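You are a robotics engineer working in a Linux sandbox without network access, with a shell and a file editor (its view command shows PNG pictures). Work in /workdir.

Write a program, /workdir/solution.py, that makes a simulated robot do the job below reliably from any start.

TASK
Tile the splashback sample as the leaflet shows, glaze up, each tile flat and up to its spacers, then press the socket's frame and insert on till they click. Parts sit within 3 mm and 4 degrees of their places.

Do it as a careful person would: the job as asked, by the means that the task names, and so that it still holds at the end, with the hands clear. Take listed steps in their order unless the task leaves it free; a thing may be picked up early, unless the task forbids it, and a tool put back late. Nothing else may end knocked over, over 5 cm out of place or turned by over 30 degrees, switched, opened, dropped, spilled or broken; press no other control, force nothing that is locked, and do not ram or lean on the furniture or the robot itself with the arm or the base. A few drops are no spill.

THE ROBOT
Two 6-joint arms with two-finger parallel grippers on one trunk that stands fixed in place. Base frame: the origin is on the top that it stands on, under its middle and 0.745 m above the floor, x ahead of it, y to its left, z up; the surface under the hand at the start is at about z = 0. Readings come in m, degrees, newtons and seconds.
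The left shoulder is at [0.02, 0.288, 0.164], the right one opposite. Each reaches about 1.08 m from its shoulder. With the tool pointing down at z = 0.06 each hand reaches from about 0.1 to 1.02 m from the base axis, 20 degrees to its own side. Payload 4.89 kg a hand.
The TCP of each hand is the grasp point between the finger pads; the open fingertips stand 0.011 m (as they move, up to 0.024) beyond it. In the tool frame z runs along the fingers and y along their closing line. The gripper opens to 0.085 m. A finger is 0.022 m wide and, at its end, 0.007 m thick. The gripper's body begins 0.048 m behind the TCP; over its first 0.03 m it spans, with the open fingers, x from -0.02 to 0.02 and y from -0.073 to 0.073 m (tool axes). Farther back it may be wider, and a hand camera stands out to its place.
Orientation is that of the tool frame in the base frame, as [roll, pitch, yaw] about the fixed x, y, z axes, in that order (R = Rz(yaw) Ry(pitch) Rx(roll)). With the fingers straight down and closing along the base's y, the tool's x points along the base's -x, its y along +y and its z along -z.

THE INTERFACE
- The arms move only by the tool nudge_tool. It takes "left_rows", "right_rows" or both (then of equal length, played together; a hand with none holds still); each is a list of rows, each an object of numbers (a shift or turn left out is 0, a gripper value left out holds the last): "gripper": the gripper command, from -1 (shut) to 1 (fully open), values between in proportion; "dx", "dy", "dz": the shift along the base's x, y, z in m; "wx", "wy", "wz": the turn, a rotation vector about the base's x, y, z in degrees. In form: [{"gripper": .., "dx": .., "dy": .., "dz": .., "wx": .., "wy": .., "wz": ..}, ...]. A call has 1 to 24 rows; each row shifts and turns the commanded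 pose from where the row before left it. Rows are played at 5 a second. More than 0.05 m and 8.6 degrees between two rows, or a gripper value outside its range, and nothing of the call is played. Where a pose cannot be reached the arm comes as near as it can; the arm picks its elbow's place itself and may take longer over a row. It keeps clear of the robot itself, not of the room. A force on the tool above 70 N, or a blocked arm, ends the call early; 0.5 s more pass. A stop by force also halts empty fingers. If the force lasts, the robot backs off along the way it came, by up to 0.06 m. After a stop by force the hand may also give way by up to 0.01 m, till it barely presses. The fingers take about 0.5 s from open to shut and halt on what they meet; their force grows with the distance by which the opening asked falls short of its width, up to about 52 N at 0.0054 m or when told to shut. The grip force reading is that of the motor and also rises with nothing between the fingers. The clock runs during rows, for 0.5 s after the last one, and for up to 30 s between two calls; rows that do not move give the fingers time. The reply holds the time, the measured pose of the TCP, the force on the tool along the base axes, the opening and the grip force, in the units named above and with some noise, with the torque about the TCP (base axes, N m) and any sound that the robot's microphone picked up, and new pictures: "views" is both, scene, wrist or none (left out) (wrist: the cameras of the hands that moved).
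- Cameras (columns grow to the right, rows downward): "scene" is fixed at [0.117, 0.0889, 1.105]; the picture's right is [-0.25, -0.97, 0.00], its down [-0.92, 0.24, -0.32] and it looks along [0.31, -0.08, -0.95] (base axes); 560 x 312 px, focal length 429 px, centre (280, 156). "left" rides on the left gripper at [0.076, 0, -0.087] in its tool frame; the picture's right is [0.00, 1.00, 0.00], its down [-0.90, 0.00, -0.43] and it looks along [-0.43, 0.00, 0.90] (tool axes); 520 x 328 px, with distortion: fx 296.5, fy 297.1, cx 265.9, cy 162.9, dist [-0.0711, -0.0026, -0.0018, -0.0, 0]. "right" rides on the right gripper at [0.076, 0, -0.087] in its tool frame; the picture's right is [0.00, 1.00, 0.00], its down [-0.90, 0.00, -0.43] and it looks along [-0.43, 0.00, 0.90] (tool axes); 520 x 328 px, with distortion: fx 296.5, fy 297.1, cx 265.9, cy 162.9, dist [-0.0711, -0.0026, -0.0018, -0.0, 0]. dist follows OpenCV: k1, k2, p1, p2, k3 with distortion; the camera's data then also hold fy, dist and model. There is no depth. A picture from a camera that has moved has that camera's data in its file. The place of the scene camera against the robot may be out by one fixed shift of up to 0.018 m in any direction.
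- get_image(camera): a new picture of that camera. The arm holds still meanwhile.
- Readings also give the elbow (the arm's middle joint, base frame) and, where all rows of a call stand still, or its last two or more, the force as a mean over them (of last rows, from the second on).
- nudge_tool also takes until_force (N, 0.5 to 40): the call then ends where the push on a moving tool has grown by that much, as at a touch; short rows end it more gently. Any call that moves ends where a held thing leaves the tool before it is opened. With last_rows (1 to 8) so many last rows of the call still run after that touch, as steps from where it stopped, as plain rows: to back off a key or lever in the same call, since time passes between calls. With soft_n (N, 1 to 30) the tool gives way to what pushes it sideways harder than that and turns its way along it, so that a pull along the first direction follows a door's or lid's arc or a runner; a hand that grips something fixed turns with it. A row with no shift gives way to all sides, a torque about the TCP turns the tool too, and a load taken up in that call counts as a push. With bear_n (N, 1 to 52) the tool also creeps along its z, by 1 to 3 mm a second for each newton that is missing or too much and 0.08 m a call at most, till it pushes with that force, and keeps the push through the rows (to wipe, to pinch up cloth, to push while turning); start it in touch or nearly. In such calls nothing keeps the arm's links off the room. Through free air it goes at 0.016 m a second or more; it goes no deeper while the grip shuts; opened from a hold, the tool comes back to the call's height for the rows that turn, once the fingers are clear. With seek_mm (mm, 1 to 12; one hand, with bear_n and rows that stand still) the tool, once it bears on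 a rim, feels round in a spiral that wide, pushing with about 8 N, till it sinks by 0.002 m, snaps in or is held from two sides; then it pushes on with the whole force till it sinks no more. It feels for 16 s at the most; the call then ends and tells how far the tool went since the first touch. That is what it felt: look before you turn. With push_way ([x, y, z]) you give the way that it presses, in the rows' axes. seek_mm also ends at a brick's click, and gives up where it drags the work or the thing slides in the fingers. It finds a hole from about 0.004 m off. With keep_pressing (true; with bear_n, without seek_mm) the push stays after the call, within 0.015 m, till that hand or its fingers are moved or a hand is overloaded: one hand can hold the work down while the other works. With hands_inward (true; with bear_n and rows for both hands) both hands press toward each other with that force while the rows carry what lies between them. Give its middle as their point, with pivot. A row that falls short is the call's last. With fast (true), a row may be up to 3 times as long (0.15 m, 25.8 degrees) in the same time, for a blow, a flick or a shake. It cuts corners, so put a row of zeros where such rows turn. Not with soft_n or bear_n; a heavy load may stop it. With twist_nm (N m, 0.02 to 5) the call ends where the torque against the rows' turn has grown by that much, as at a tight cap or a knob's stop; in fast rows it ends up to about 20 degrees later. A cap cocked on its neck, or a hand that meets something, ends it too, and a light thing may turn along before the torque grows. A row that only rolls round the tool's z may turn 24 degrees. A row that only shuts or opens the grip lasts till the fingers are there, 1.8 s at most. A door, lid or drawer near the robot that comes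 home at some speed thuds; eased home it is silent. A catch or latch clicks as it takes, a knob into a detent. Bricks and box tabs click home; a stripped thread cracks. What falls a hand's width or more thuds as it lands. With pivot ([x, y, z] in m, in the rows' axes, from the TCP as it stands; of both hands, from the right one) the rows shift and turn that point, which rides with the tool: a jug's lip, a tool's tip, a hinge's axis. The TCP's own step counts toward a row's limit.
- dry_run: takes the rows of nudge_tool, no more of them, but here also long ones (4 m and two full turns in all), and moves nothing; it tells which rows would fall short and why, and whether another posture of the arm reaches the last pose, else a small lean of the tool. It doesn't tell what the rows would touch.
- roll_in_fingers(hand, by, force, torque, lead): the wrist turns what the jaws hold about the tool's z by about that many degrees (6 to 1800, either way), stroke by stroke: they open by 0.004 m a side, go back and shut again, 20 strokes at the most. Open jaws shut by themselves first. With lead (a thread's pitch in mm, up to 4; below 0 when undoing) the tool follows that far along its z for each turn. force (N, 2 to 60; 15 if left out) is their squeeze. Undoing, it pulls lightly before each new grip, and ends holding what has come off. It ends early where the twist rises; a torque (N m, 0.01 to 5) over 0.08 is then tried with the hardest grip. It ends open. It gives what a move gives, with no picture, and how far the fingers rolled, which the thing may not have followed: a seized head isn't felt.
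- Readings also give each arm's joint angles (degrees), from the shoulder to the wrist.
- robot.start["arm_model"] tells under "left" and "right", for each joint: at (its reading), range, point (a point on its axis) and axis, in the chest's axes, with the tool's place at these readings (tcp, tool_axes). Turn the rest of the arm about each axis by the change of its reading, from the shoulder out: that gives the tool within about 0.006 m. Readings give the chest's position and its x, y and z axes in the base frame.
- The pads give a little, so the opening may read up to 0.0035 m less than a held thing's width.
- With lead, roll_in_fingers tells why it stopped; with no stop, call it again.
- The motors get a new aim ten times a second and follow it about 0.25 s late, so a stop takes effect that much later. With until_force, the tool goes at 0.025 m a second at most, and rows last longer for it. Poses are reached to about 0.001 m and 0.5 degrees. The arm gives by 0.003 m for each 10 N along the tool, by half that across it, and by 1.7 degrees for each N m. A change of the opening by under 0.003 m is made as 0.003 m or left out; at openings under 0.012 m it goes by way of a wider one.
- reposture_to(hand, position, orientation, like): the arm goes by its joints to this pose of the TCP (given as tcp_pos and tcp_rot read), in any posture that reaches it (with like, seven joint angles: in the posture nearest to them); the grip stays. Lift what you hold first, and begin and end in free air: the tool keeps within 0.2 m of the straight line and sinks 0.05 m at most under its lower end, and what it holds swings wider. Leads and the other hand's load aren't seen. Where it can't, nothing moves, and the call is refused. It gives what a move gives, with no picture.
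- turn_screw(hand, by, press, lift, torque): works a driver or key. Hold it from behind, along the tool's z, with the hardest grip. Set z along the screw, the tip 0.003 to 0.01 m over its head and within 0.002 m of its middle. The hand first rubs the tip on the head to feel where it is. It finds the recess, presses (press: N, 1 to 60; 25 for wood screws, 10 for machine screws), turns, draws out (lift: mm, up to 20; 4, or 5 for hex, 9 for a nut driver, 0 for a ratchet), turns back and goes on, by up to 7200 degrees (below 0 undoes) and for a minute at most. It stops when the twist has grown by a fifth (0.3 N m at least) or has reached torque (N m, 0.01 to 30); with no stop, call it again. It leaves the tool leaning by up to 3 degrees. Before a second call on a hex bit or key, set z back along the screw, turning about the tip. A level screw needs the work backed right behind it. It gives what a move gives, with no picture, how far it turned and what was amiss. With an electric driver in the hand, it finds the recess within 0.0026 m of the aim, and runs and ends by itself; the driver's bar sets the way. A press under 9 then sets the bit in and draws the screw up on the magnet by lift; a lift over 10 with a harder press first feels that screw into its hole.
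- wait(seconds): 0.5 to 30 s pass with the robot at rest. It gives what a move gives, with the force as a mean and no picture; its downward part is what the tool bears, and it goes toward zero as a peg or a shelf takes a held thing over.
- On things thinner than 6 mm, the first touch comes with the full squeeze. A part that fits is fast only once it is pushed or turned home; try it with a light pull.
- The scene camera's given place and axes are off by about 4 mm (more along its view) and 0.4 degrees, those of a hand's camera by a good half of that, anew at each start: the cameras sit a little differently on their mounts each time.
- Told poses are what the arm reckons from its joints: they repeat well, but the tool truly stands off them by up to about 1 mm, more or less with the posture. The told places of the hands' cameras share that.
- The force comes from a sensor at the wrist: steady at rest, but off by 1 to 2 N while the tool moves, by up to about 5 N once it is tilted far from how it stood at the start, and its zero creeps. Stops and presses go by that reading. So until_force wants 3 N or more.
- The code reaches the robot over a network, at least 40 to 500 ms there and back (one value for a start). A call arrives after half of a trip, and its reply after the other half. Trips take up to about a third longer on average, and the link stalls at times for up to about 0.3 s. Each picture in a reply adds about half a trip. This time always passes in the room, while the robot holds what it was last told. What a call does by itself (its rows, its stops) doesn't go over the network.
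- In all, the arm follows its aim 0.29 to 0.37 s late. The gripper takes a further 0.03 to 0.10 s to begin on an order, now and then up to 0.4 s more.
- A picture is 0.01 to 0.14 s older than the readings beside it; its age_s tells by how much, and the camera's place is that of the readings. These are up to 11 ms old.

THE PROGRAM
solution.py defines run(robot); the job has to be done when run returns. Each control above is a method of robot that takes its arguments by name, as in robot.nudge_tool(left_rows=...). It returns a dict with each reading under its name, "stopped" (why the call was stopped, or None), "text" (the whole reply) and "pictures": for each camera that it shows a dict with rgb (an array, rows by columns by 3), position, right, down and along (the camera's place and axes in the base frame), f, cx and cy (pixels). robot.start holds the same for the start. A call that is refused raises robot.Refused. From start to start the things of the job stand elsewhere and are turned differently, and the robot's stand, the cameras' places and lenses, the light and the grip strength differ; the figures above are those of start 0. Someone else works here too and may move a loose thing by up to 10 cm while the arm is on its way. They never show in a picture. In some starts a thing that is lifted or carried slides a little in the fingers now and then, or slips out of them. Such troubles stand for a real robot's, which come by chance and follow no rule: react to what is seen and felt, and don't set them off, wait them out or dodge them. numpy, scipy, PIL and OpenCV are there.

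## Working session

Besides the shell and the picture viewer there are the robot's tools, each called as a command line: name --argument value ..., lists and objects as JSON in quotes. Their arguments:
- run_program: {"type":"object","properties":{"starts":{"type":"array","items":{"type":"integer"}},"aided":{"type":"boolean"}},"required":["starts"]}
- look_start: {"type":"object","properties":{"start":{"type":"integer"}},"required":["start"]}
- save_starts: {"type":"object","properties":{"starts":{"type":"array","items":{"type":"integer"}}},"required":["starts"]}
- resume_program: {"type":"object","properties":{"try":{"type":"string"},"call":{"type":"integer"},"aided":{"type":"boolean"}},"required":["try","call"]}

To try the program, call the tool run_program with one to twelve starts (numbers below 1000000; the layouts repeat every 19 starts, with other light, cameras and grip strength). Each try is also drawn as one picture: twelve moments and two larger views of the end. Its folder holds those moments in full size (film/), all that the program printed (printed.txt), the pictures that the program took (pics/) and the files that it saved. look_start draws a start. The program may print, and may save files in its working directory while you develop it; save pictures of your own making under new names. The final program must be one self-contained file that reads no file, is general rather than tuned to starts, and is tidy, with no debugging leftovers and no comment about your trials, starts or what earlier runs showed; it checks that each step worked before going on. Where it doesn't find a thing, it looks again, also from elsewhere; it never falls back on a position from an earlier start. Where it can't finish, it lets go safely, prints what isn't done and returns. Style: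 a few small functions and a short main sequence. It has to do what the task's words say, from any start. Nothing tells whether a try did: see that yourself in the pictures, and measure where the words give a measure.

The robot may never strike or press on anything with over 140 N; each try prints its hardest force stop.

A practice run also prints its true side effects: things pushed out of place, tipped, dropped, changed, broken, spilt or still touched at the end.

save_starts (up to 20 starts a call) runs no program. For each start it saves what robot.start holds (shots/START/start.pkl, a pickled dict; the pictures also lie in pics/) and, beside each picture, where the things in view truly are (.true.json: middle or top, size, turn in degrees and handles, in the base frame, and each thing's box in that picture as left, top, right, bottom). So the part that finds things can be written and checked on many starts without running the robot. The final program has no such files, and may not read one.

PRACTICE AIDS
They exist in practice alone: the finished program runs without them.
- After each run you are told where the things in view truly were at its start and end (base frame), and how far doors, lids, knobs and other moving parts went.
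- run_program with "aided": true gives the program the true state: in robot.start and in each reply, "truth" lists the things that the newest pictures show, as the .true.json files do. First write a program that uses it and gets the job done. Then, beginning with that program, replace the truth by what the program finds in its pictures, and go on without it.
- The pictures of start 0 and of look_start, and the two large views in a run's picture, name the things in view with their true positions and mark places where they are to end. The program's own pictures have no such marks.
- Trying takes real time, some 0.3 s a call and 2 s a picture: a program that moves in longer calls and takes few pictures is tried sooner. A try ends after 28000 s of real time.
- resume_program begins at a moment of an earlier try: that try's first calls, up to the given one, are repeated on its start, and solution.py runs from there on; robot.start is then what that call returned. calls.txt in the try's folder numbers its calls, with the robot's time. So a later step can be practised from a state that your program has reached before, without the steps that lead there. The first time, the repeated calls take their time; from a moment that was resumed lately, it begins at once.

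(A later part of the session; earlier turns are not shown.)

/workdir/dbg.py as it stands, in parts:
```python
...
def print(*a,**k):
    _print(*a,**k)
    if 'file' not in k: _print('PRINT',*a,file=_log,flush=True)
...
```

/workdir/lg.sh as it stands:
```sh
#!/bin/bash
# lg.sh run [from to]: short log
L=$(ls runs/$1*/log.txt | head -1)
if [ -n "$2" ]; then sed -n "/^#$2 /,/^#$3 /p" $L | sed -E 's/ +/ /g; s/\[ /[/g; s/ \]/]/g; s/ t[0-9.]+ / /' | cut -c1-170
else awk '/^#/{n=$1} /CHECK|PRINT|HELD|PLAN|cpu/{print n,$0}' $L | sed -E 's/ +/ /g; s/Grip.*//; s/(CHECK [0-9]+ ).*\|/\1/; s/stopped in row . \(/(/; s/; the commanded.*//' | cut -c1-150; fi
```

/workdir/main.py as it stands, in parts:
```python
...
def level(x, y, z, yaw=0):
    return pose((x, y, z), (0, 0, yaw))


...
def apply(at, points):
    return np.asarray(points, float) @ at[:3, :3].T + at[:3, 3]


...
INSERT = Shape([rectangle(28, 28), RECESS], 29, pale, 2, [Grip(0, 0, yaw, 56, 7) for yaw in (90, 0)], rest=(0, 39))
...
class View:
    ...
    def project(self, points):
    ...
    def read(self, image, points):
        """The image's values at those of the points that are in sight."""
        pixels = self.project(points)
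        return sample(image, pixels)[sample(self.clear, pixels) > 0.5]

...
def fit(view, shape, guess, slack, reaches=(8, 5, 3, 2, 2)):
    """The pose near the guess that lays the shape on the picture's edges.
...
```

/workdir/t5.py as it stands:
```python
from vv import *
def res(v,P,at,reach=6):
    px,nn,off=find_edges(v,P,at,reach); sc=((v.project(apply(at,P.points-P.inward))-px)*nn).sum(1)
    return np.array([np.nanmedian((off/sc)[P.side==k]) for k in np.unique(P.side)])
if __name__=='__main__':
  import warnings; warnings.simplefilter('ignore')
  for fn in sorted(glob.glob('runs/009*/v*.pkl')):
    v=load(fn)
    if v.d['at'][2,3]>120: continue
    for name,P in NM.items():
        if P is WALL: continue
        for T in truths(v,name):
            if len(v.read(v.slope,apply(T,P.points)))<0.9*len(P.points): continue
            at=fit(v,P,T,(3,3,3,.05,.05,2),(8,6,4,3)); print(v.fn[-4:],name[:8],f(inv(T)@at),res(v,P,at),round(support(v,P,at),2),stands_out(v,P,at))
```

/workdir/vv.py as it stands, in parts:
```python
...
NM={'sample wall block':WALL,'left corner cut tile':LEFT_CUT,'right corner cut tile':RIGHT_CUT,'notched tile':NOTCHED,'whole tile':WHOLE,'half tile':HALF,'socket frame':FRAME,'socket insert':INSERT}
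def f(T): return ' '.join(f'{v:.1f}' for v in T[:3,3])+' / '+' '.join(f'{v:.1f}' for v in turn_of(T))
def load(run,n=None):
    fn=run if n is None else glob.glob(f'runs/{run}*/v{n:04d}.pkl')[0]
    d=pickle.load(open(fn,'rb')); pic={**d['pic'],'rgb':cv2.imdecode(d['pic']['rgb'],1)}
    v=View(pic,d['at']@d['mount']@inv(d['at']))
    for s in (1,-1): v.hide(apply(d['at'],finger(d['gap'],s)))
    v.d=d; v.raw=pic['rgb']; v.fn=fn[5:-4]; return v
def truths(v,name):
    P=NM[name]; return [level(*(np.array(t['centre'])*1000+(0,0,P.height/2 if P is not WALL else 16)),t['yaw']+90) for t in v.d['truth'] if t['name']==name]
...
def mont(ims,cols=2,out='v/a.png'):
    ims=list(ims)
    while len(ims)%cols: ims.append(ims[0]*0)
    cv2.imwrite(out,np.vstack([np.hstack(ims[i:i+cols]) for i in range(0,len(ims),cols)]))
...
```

```bash
cd /workdir; ./lg.sh 014_start1
```

```text
#39 CHECK 0 0: unseen
#40 PLAN left ('left corner cut tile', 0, 0) 0.4 59
#57 HELD LEFT_CUT 0.1 76.1 35.3 / 0.1 -0.1 0.0 slid 0.1 -0.5 0.2 / -0.0 0.0 0.1
#61 HELD LEFT_CUT 0.6 76.1 8.8 / 0.1 0.0 0.0 slid 0.2 -0.2 0.2 / -0.0 0.0 -0.0
#75 CHECK 0 0: -0.3 0.1 -0.1 / -0.0 0.1 -0.1
#84 CHECK 1  1: unseen
#85 PLAN right ('right corner cut tile', 0, 0) 0.4 59
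#98 HELD RIGHT_CUT 0.6 -76.8 34.4 / -0.1 0.0 -0.1 slid 0.1 0.0 -0.3 / 0.0 0.0 -0.0
#102 HELD RIGHT_CUT 0.0 -76.3 9.1 / -0.1 0.0 -0.2 slid -0.1 0.1 1.0 / 0.0 0.0 -0.0
#117 CHECK 1  1: 0.5 0.5 -0.3 / -0.1 0.1 0.0
#118 PLAN right ('notched tile', 0, 0) 0.4 33
#131 HELD NOTCHED -65.8 0.4 31.1 / 0.0 0.1 -0.1 slid 0.2 0.3 0.1 / 0.0 0.0 -0.1
#134 HELD NOTCHED -66.2 0.1 8.8 / 0.1 0.0 -0.1 slid -0.2 -0.2 0.2 / 0.0 -0.0 -0.0
#148 CHECK 2  2: 0.5 -0.7 -0.4 / -0.4 -0.2 -0.1
#157 CHECK 3  3: unseen
#158 PLAN left ('whole tile', 0, 0) 0.4 59
#161 PLAN left ('whole tile', 0, 0) 0.4 59
#174 HELD WHOLE 65.5 -0.1 34.4 / -0.4 -0.2 -0.2 slid 0.2 -0.1 -0.7 / 0.0 -0.0 -0.1
#178 HELD WHOLE 66.5 -0.6 7.9 / -0.1 0.1 -0.2 slid 0.1 -0.6 0.3 / 0.0 0.0 0.1
#192 CHECK 3  3: 0.2 -0.6 -0.4 / 0.1 0.5 -0.3
#193 PLAN left ('back left half tile', 0, 0) 0.4 59
#208 HELD HALF 65.8 113.3 35.9 / 0.0 0.1 -0.0 slid 0.0 -0.4 1.1 / 0.0 0.0 -0.1
#212 HELD HALF 67.2 114.9 8.4 / 0.0 0.1 0.1 slid -0.1 -0.1 -0.1 / 0.0 0.0 0.1
#227 CHECK 4  4: -0.4 0.6 -0.2 / -0.0 0.1 -0.1
#236 CHECK 5  5: unseen
#237 PLAN right ('front left half tile', 0, 0) 0.4 59
#240 PLAN right ('front left half tile', 0, 0) 0.4 59
#256 HELD HALF -65.0 115.3 35.5 / 0.0 0.3 0.4 slid -0.1 0.2 -0.6 / 0.0 0.0 0.3
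#261 HELD HALF -65.5 115.2 9.4 / -0.1 -0.1 -0.2 slid 0.1 0.0 0.3 / 0.0 0.0 -0.1
#279 CHECK 5  5: unseen
#304 CHECK 5  5: 0.3 -0.6 -0.4 / -0.0 -0.1 0.2
#313 CHECK 5  5: -0.1 -0.1 0.1 / 0.2 -0.1 0.1
#313 PRINT front left half tile: no hand can get at it
#320 CHECK 5  5: 0.0 0.2 -0.0 / 0.1 -0.1 0.1
#321 PLAN right ('back right half tile', 0, 0) 0.5 59
#324 PLAN right ('back right half tile', 0, 0) 0.4 59
#339 HELD HALF 66.1 -114.7 35.6 / 0.2 0.1 0.0 slid -0.0 -0.6 0.2 / 0.0 0.0 0.1
#343 HELD HALF 66.7 -114.5 8.8 / 0.2 0.1 0.0 slid 0.1 0.4 0.1 / 0.0 0.0 -0.0
#357 CHECK 6  6: -0.6 -0.1 -0.3 / 0.0 0.2 0.1
#366 CHECK 7  7: unseen
#375 CHECK 7  7: unseen
#375 PRINT front right half tile: no hand can get at it
#382 CHECK 7  7: unseen
#402 PLAN right ('front right half tile', 1, 0) 4.0 59
#405 PLAN right ('front right half tile', 0, 0) 0.4 59
#418 HELD HALF -65.6 -114.4 35.8 / 0.1 -0.1 0.1 slid 0.1 0.4 1.0 / 0.0 0.0 -0.0
#422 HELD HALF -65.9 -114.3 7.8 / 0.0 0.0 0.2 slid -0.2 0.4 -0.6 / 0.0 -0.0 0.1
#440 CHECK 7  7: 0.9 0.2 -0.3 / 0.0 -0.1 0.1
#441 PLAN right ('socket frame', 0, -18) 12.0 85.3
#444 PLAN right ('socket frame', 0, 0) 1.0 85.3
#458 HELD FRAME -24.0 0.6 46.9 / 0.2 0.0 -89.9 slid 0.0 -0.6 0.1 / -0.0 -0.0 -0.1
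#463 HELD FRAME -24.6 -0.1 20.8 / -0.3 0.2 -90.2 slid 0.2 0.4 -0.0 / -0.0 -0.0 -0.0
#480 CHECK 8  8: 0.0 -0.9 0.4 / 0.4 0.1 -0.1
#480 PRINT socket insert: it is not to be seen
#487 CHECK 9  9: unseen
#503 PRINT socket insert: it is not to be seen
#510 CHECK 9  9: unseen
#526 PRINT socket insert: it is not to be seen
#533 CHECK 9  9: unseen
#549 PRINT socket insert: it is not to be seen
#556 CHECK 9  9: unseen
#572 PRINT socket insert: it is not to be seen
#579 CHECK 9  9: unseen
#595 PRINT socket insert: it is not to be seen
#602 CHECK 9  9: unseen
#618 PRINT socket insert: it is not to be seen
#625 CHECK 9  9: unseen
#641 PRINT socket insert: it is not to be seen
#648 CHECK 9  9: unseen
#648 PRINT Stopped: gave up on the socket insert
#650 PRINT Not done: socket insert
#650 cpu 102.186587173
```

```bash
cd /workdir && L=runs/014_start3/log.txt; ./lg.sh 014_start3 | sed -n '/socket frame/,$p'; sed -n '/PLAN.*socket frame/,$p' $L | grep -E "bear_n|feel<lay|feel<rest|TRUE socket" | sed -E 's/ +/ /g; s/\[ /[/g; s/ \]/]/g; s/ t[0-9.]+ / /' | cut -c1-330; grep -E "STOP" $L | grep -v "touch\|held thing" | cut -c1-300; grep -h seek runs/014_start1/log.txt | cut -c1-400
```

```text
#412 PLAN left ('socket frame', 0, 0) 0.9 85.3
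#425 HELD FRAME -24.2 0.2 46.9 / 0.2 -0.2 -89.8 slid 0.4 -0.0 0.5 / 0.0 -0.0 0.1
#429 HELD FRAME -24.3 -0.1 19.4 / -0.1 0.2 -90.3 slid 0.2 0.2 -0.2 / 0.0 -0.0 -0.0
#445 CHECK 8  8: 0.0 0.0 0.0 / 0.1 0.0 -0.4
#454 CHECK 9  9: unseen
#455 PLAN right ('socket insert', 0, 0) 0.2 65
#458 PLAN right ('socket insert', 0, 0) 0.3 65
#461 PLAN right ('socket insert', 0, 0) 0.2 65
#464 PLAN right ('socket insert', 0, 0) 0.3 65
#466 PRINT socket insert: it is no longer where it was seen
#473 CHECK 9  9: unseen
#490 PLAN right ('socket insert', 0, 0) 0.2 65
#493 PLAN right ('socket insert', 0, 0) 0.3 65
#496 PLAN right ('socket insert', 0, 0) 0.2 65
#499 PLAN right ('socket insert', 0, 0) 0.3 65
#501 PRINT socket insert: it is no longer where it was seen
#508 CHECK 9  9: unseen
#525 PLAN right ('socket insert', 0, 0) 0.2 65
#540 HELD INSERT -24.2 0.0 57.2 / -0.3 0.3 -180.0 slid -0.1 0.4 -0.3 / -0.0 0.0 -0.0
#546 HELD INSERT -24.1 -0.0 26.0 / 0.2 -0.2 179.9 slid -0.0 0.3 0.3 / -0.0 -0.0 -0.1
#563 CHECK 9  9: 0.2 0.3 -0.4 / -0.3 -0.0 0.2
#563 PRINT The sample is tiled and the socket is on.
#563 cpu 75.918702886
 TRUE socket frame (0.382, 0.024, 0.098) 91.0 0
#427 feel<lay l24 {'until_force': 4} [381.2 25. 81.5] [-179.8 -0.2 90.3] F [0. 2.2 0.4] g 80.7 46.1 
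#428 feel<lay l6 {'until_force': 4} [381.3 25.1 80.2] [-179.8 -0.1 90.2] F [-0.1 0. 1.4] g 80.7 46.1 STOP row 4 (left hand): touch the 
 TRUE socket frame (0.382, 0.024, 0.071) 90.0 0
#436 feel<rest_on<press_home l15 {'until_force': 4} [381.2 24.7 93.9] [179.8 0. 90.2] F [0.2 0.1 1.] g 63.1 0.8 STOP row 12 (left hand): touch the 
#437 press_home l8 {'bear_n': 15} [382.1 24.3 94.1] [179.8 0.1 90.2] F [0. 1.2 13.6] g 61.2 4.1 
#438 press_home l8 {'bear_n': 30} [382.5 24.6 92.6] [179.9 0. 90.2] F [-1.4 7. 28.7] g 62.0 8.9 {'heard': 'snap'}
#439 press_home l8 {'bear_n': 50} [382.6 24.4 90.5] [-180. 0.1 90.2] F [-6.1 11.4 50.7] g 67.5 23.1 
 TRUE socket frame (0.382, 0.024, 0.069) 90.0 0
 TRUE socket insert (0.382, 0.024, 0.099) -89.0 0
#544 feel<lay r24 {'until_force': 4} [382. 24.8 100.7] [179.8 0.1 -89.5] F [0.1 -0.3 -0.4] g 56.1 51.1 
#545 feel<lay r12 {'until_force': 4} [381.9 25. 94.6] [179.9 0.1 -89.5] F [-0.3 -0.3 1.] g 56.1 50.8 STOP row 8 (right hand): touch the 
 TRUE socket insert (0.382, 0.024, 0.067) -90.0 0
#554 feel<rest_on<press_home r15 {'until_force': 4} [382.5 24.6 101.2] [179.9 0.1 -179.4] F [-0.1 -0.3 1.1] g 38.7 0.1 STOP row 15 (right hand): touch th 
#555 press_home r8 {'bear_n': 15} [382.7 24.8 100.9] [179.8 0.2 -179.4] F [-2.2 -0.9 14.9] g 39.2 1.3 
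#556 press_home r8 {'bear_n': 30} [382.2 25.1 99.8] [180. 0.2 -179.4] F [-4.6 -1.8 29.9] g 40.0 5.3 {'heard': 'snap'}
#557 press_home r8 {'bear_n': 50} [382.2 25.1 100.1] [-179.9 -0.1 -179.5] F [0.2 0.2 -0.4] g 38.7 0.0 STOP row 5 (right hand): the force on the tool passed its limit at 70 N (the readings are from after the stop); th 
 TRUE socket insert (0.382, 0.024, 0.063) -90.0 0
#557 t860.7 press_home r8 {'bear_n': 50} [382.2  25.1 100.1] [-179.9   -0.1 -179.5] F [ 0.2  0.2 -0.4] g 38.7 0.0 STOP row 5 (right hand): the force on the tool passed its limit at 70 N (the readings are from after the stop); th 
```

```bash
cd /workdir && ls runs/014_start1/v* | sed 's/.*v0//; s/.pkl//' | tr '\n' ' '; echo; ls runs/014_start3/v* | sed 's/.*v0//; s/.pkl//' | tail -32| tr '\n' ' '; grep LOOSE runs/014_start1/log.txt | head -22; grep "TRUE socket" runs/014_start1/log.txt | head -3
```

```text
022 025 028 031 034 037 039 042 046 057 061 073 075 082 084 087 091 098 102 115 117 120 124 131 134 146 148 155 157 160 163 167 174 178 190 192 195 199 208 212 225 227 234 236 239 242 246 256 261 277 279 283 286 289 292 295 302 304 311 313 318 320 323 326 330 339 343 355 357 364 366 373 375 380 382 386 389 392 395 398 404 407 411 418 422 438 440 443 446 450 458 463 478 480 485 487 491 494 497 500 503 508 510 514 517 520 523 526 531 533 537 540 543 546 549 554 556 560 563 566 569 572 577 579 583 586 589 592 595 600 602 606 609 612 615 618 623 625 629 632 635 638 641 646 648 
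443 445 452 454 457 460 463 466 471 473 477 480 483 486 489 492 495 498 501 506 508 512 515 518 521 524 527 531 540 546 561 563   LOOSE WHOLE 0.87 390.1 365.8 28.5 / 3.5 4.8 0.4
  LOOSE HALF 0.87 305.7 -188.5 22.8 / 0.0 0.0 -0.2
  LOOSE HALF 0.87 305.5 421.7 22.4 / -0.0 0.0 0.1
  LOOSE HALF 0.87 305.8 311.5 23.7 / -0.0 0.0 0.2
  LOOSE NOTCHED 0.86 390.9 -243.6 22.3 / 0.0 0.0 -0.1
  LOOSE HALF 0.86 305.6 -298.5 23.3 / 0.0 0.0 -0.1
  LOOSE RIGHT_CUT 0.86 475.8 -243.7 24.2 / 0.0 0.0 -0.1
  LOOSE LEFT_CUT 0.86 476.0 366.3 23.3 / 0.0 -0.0 -0.0
  LOOSE FRAME 0.83 196.7 -135.6 10.5 / -0.0 -0.0 -39.2
  LOOSE INSERT 0.8 203.9 110.1 25.7 / -9.1 -7.9 82.8
  LOOSE HALF 0.88 376.9 175.1 64.1 / 0.0 0.0 0.3
  LOOSE HALF 0.87 307.2 -191.0 41.1 / -7.7 -5.6 0.4
  LOOSE HALF 0.87 306.4 -299.2 26.4 / 0.0 0.0 0.2
  LOOSE FRAME 0.85 196.9 -137.9 9.7 / 0.0 -0.0 -39.5
  LOOSE HALF 0.87 306.8 -298.1 39.3 / 8.4 -7.6 -0.8
  LOOSE FRAME 0.85 197.0 -138.0 11.0 / 0.0 -0.0 -39.4
   TRUE socket frame (0.197, -0.138, 0.011) 51.0 6
   TRUE socket insert (0.208, 0.112, 0.019) 175.0 14
   TRUE socket insert (0.208, 0.112, 0.019) 176.0 14
```

```bash
cd /workdir && sed -n '/^#455 /,/^#467 /p' runs/014_start3/log.txt | grep "see"; python3 - <<'EOF'
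from vv import *
L=[]
def crop(v,T,w=45,S=4):
    u=np.int32(v.project(T[:3,3])); im=np.pad(v.raw,((200,200),(200,200),(0,0)))[u[1]+200-w:u[1]+200+w,u[0]+200-w:u[0]+200+w]
    im=cv2.resize(im,(300,300),interpolation=cv2.INTER_CUBIC)[:,:,::-1].copy(); cv2.putText(im,v.fn[4:],(3,14),0,0.45,(0,255,255),1); return im
for n in (25,28,478,491,494,497,500,503,514,517,520,523,526,537,540,543,546):
    v=load('014_start1',n); T=truths(v,'socket insert')
    if T and len(v.read(v.slope,apply(T[0],INSERT.points)))>.8*len(INSERT.points): L.append(crop(v,T[0],35))
for n in (457,460,531): v=load('014_start3',n); L.append(crop(v,truths(v,'socket insert')[0],100))
for n in (540,546): v=load('014_start3',n); L.append(crop(v,truths(v,'socket insert')[0],140))
v=load('014_start3',561); L.append(crop(v,truths(v,'socket insert')[0],60))
v=load('014_start1',277); L.append(crop(v,level(375,174,64),45))
mont(L[-15:],5)
EOF
```

```text
PRINT socket insert: it is no longer where it was seen
```

View /workdir/v/a.png

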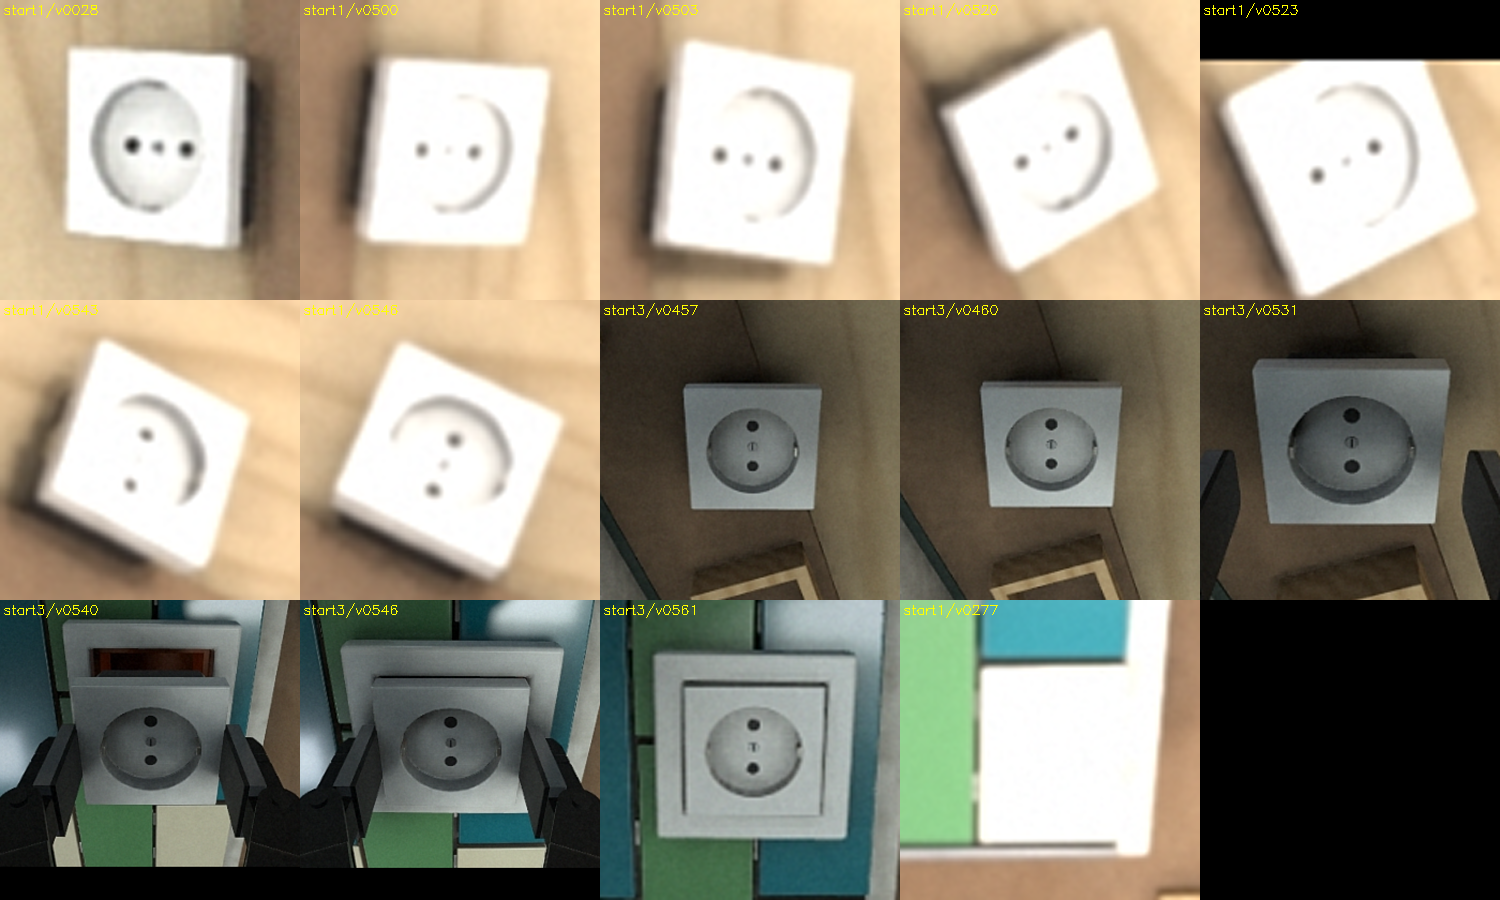

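```bash
cd /workdir && cat > slips.py <<'EOF'
import sys,re,glob
for run in sys.argv[1:]:
  for fn in sorted(glob.glob(f'runs/{run}*/log.txt')):
    L=open(fn).read().split('\n')
    for i,l in enumerate(L):
        if re.match(r'#\d+ t\S+ jaws<pick',l): g=l
        if l.startswith('#') and 'held thing' in l:
            pos=lambda l:re.search(r'\[(.*?)\]',l)[1].split(); t=lambda l:float(l.split()[1][1:])
            nm=[x for x in L[i:i+12] if x.startswith('PRINT')][0][6:].split(':')[0]
            tr=[x for x in L[i:i+60] if 'TRUE' in x and ' '.join(nm.split()[-2:]) in x][:1]
            print(fn[5:-8],l.split()[0],nm,l.split()[2:4],re.search(r'row \d+',l)[0],round(t(l)-t(g),1),*pos(g),'->',*pos(l),*[x[x.index('('):] for x in tr])
EOF
python3 slips.py 009 010 011 014; python3 - <<'EOF'
from vv import *
from t5 import res
import warnings; warnings.simplefilter('ignore')
for n,name in ((457,'socket insert'),(531,'socket insert'),(414,'socket frame'),(418,'socket frame')):
    v=load('014_start3',n); P=NM[name]; T=truths(v,name)[0]
    for sk in (6,8,10):
        Q=copy(P); cam=apply(inv(T),v.camera[:3,3]); fac=(((cam-P.points)*P.inward).sum(1)<0)&(P.side>=0); Q.points=P.points-np.outer(fac*sk,(0,0,1))
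        at=fit(v,Q,T,(2,2,2,.01,.01,2),(5,3,2)); print(n,sk,f(inv(T)@at),res(v,Q,at,4),np.unique(P.side[fac]))
EOF
```

```text
009_start0 #51 left corner cut tile ['go<pick', 'l3'] row 3 1.4 476.5 363.2 36.8 -> 476.4 363.2 105.5 (0.473, 0.365, 0.02) -92.0 0
010_start0 #275 back right half tile ['feel<lay', 'r24'] row 8 6.9 306. -189.2 38.4 -> 493.5 -54.2 96.4 (0.503, -0.055, 0.06) -91.0 0
011_start0 #161 right corner cut tile ['go<pick', 'r3'] row 3 1.2 475.2 -241.8 39.4 -> 474.7 -241.6 105.7 (0.477, -0.244, 0.02) -90.0 0
011_start0 #229 notched tile ['go<pick', 'r3'] row 3 1.4 377.9 -244.7 42.8 -> 377.9 -244.7 105.9 (0.381, -0.244, 0.02) -89.0 0
457 6 -0.2 0.2 0.2 / 0.0 0.0 0.1 [-0.   0.2 -0.2  0.  -0.2] [0]
457 8 -0.2 0.6 -0.7 / 0.0 0.0 0.1 [-0.1  0.  -0.   0.2 -0. ] [0]
457 10 -0.1 1.2 -1.3 / -0.0 0.0 0.1 [-0.2 -0.2  0.  -0.2  0.1] [0]
531 6 -0.1 0.6 -0.2 / 0.0 -0.0 0.2 [-0.   0.7 -0.   0.  -0.2] [0]
531 8 -0.1 0.7 -0.2 / 0.0 -0.0 0.2 [-0.   0.1 -0.   0.  -0.1] [0]
531 10 0.0 1.4 -0.9 / -0.0 0.0 0.3 [-0.1 -0.3  0.1 -0.1  0.1] [0]
414 6 -0.7 0.3 -0.6 / 0.0 -0.0 0.3 [ 0.1 -0.1  0.1 -0.  -1.   0.8 -0.9  0.1] [0 4 5 6]
414 8 -0.7 0.5 -0.7 / 0.0 -0.0 0.3 [-0.  -0.  -0.   0.  -1.3 -0.1 -1.3 -0. ] [0 4 5 6]
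414 10 -0.8 0.8 -1.0 / -0.0 -0.0 0.3 [-0.3  0.1 -0.   0.  -0.5 -1.2 -1.7 -0.3] [0 4 5 6]
418 6 -0.9 0.1 -0.6 / 0.0 0.0 0.2 [ 0.5 -0.   0.4 -0.   0.6  1.5 -0.1  0.2] [0 4 5 6]
418 8 -0.9 0.3 -0.5 / 0.0 0.0 0.3 [ 0.1 -0.1  0.1 -0.   0.1 -0.2  0.  -0. ] [0 4 5 6]
418 10 -0.9 0.6 -0.8 / -0.0 -0.0 0.3 [-0.3  0.   0.   0.  -0.4 -1.8 -0.5 -0.3] [0 4 5 6]Traceback (most recent call last):
  File "/workdir/slips.py", line 9, in <module>
    nm=[x for x in L[i:i+12] if x.startswith('PRINT')][0][6:].split(':')[0]
       ~~~~~~~~~~~~~~~~~~~~~~~~~~~~~~~~~~~~~~~~~~~~~~~^^^
IndexError: list index out of range
```

```bash
cd /workdir && sed -i 's/L\[i:i+12\]/L[i:i+120]/; s/L\[i:i+60\]/L[i:i+150]/' slips.py && python3 slips.py 014; grep -n "held thing" runs/014_start3/log.txt | cut -c1-140; grep -h HELD runs/014*/log.txt | awk '{ if ($12*$12>2 || $11*$11>2 || $13*$13>2|| $15*$15>1 || $16*$16>1) print}'
```

```text
014_start1 #473 socket insert ['press_home', 'r8'] row 6 34.7 196.2 -138.3 20.1 -> 404.7 60.4 94. (0.208, 0.113, 0.019) 176.0 13
014_start1 #475 socket insert ['press_home', 'r2'] row 2 38.4 196.2 -138.3 20.1 -> 406.2 60.6 93.7 (0.208, 0.113, 0.019) 176.0 13
014_start3 #138 notched tile ['go<lay', 'r9'] row 6 4.6 357.1 -280.6 42.1 -> 335.8 -61.4 105.5 (0.357, -0.133, 0.069) -89.0 5
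014_start3 #178 notched tile ['go<settle<lay', 'r2'] row 2 5.6 343.8 -132.3 91.7 -> 326.1 24. 107.9 (0.341, 0.023, 0.06) -89.0 0
014_start3 #221 whole tile ['go<lay', 'l10'] row 10 5.3 364.3 328.8 39.4 -> 471.4 25.3 105. (0.468, 0.043, 0.06) -90.0 0
014_start3 #440 socket insert ['press_home', 'l2'] row 2 32.0 238. 61.3 23.4 -> 381.4 24.2 100.3
200:#138 t217.0 go<lay r9  [335.8 -61.4 105.5] [179.8  -0.1 -89.6] F [-0.1  0.4 -0.3] g 15.6 0.1 STOP row 6 (right hand): the held thing lef
201:PRINT notched tile: stopped in row 6 (right hand): the held thing left the tool; the commanded pose is now the measured one
265:#178 t270.8 go<settle<lay r2  [326.1  24.  107.9] [180.   -0.1 -89.7] F [0.3 0.2 0. ] g 16.5 0.0 STOP row 2 (right hand): the held thing
266:PRINT notched tile: stopped in row 2 (right hand): the held thing left the tool; the commanded pose is now the measured one
332:#221 t350.2 go<lay l10  [471.4  25.3 105. ] [179.9  -0.3  90.5] F [-0.4  0.6  0.7] g 42.5 0.0 STOP row 10 (left hand): the held thing le
333:PRINT whole tile: stopped in row 10 (left hand): the held thing left the tool; the commanded pose is now the measured one
672:#440 t713.7 press_home l2  [381.4  24.2 100.3] [-180.     0.1   90.2] F [ 0.4 -0.5  0.6] g 62.5 0.1 STOP row 2 (left hand): the held thi
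```

```bash
cd /workdir && sed -n '/^#471 /,/^#476 /p' runs/014_start1/log.txt | sed -E 's/ +/ /g' | cut -c1-250; sed -n '/^#440 /,/^#441 /p' runs/014_start3/log.txt | sed -E 's/ +/ /g' | cut -c1-250; n=$(grep -n "^#179 " runs/014_start3/log.txt | cut -d: -f1); ./lg.sh 014_start3 183 202 | grep -v "see \|inspect\|settle"
```

```text
#471 t895.5 feel<rest_on<press_home r15 {'until_force': 4} [404.5 59.9 94.5] [-179.9 0.3 -90. ] F [-1.3 0.1 1.5] g 63.2 0.7 STOP row 13 (right hand): touch th 
#472 t898.1 press_home r8 {'bear_n': 15} [405.3 60.5 94.4] [-179.8 0.3 -89.9] F [-3.9 -2.5 16.2] g 62.3 6.8 
#473 t900.0 press_home r8 {'bear_n': 30} [404.7 60.4 94. ] [-179.8 0. -89.9] F [-1.3 -0.5 0.2] g 62.9 0.1 STOP row 6 (right hand): the held thing left the tool; the commanded pose is now the measured one {'heard': 'snap'}
#474 t902.5 press_home r8 {'bear_n': 50} [406.2 60.4 92.2] [179.7 0.2 -89.9] F [ -6.8 -10.6 49.9] g 65.5 20.6 
#475 t903.7 press_home r2 [406.2 60.6 93.7] [-179.8 0.1 -89.9] F [ 0.3 -0.5 1.7] g 61.5 0.1 STOP row 2 (right hand): the held thing left the tool; the commanded pose is now the measured one 
#476 t905.8 go<inspect r6 [414.2 9.3 261.1] [179.9 -10.1 -89.9] F [-0.7 -0.1 -0.1] g 61.5 0.1 
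#440 t713.7 press_home l2 [381.4 24.2 100.3] [-180. 0.1 90.2] F [ 0.4 -0.5 0.6] g 62.5 0.1 STOP row 2 (left hand): the held thing left the tool; the commanded pose is now the measured one 
#441 t715.6 go<inspect l6 [390.2 74.7 261. ] [179.9 -10.1 90.5] F [0.5 0. 1.2] g 62.5 0.0 
 TRUE notched tile (0.341, 0.023, 0.06) -89.0 0
 CHECK 2 0: 0.1 1.8 0.3 / 1.3 0.0 0.0 | 1: 0.4 -0.4 0.0 / 0.1 -0.0 -0.2 | 2: -12.2 -0.2 -0.4 / -0.2 -0.3 0.1
#186 jaws<rest_on<drag<slide_home r2 [390.2 54.8 130.2] [-179.8 0. -89.6] F [0.9 -0.3 0.] g 30.4 0.1 
#187 go<rest_on<drag<slide_home r13 [327.7 24.8 130.5] [179.9 0.3 -179.1] F [0.6 0. -0.2] g 30.4 0.0 
#191 feel<rest_on<drag r15 {'until_force': 4} [327.4 24.3 87.5] [-180. 0. -179.6] F [1.1 -0.2 0.3] g 30.4 0.1 STOP row 12 (right hand): touch th 
#192 drag<slide_home r15 {'bear_n': 6} [340.1 24.4 87.5] [-180. 0. -179.5] F [-3.4 -0.2 6.7] g 30.4 0.5 
#193 drag<slide_home r4 {'bear_n': 6} [340.5 24.3 87.5] [-180. 0. -179.5] F [-3. -0.7 6.9] g 30.4 0.0 
#194 drag<slide_home r2 [341.2 24. 105.6] [-179.9 0.1 -179.6] F [0. 0.5 -0.5] g 30.4 0.1 
 TRUE notched tile (0.353, 0.024, 0.06) -89.0 0
 CHECK 2 0: 0.1 0.7 -0.2 / -0.2 0.1 -0.0 | 1: 0.4 -0.4 0.2 / 0.1 0.1 -0.2 | 2: 0.3 0.3 -0.3 / -0.4 -0.1 0.6
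#200 go<park<swap_arms<plan_grasp r24 [321.8 -739.3 329.] [-179.9 0. 150.6] F [0.9 0.1 -0.2] g 85.1 0.0 
#201 go<park<swap_arms<plan_grasp r18 [-271.1 -682.5 328.9] [-179.8 -0.3 60.1] F [0.9 -0.7 -1.] g 85.1 0.0 
#202 go<unpark<swap_arms<plan_grasp l24 [452.2 552. 330.] [-180. -0.1 177.3] F [0.4 0.2 0.9] g 84.7 0.1 
```

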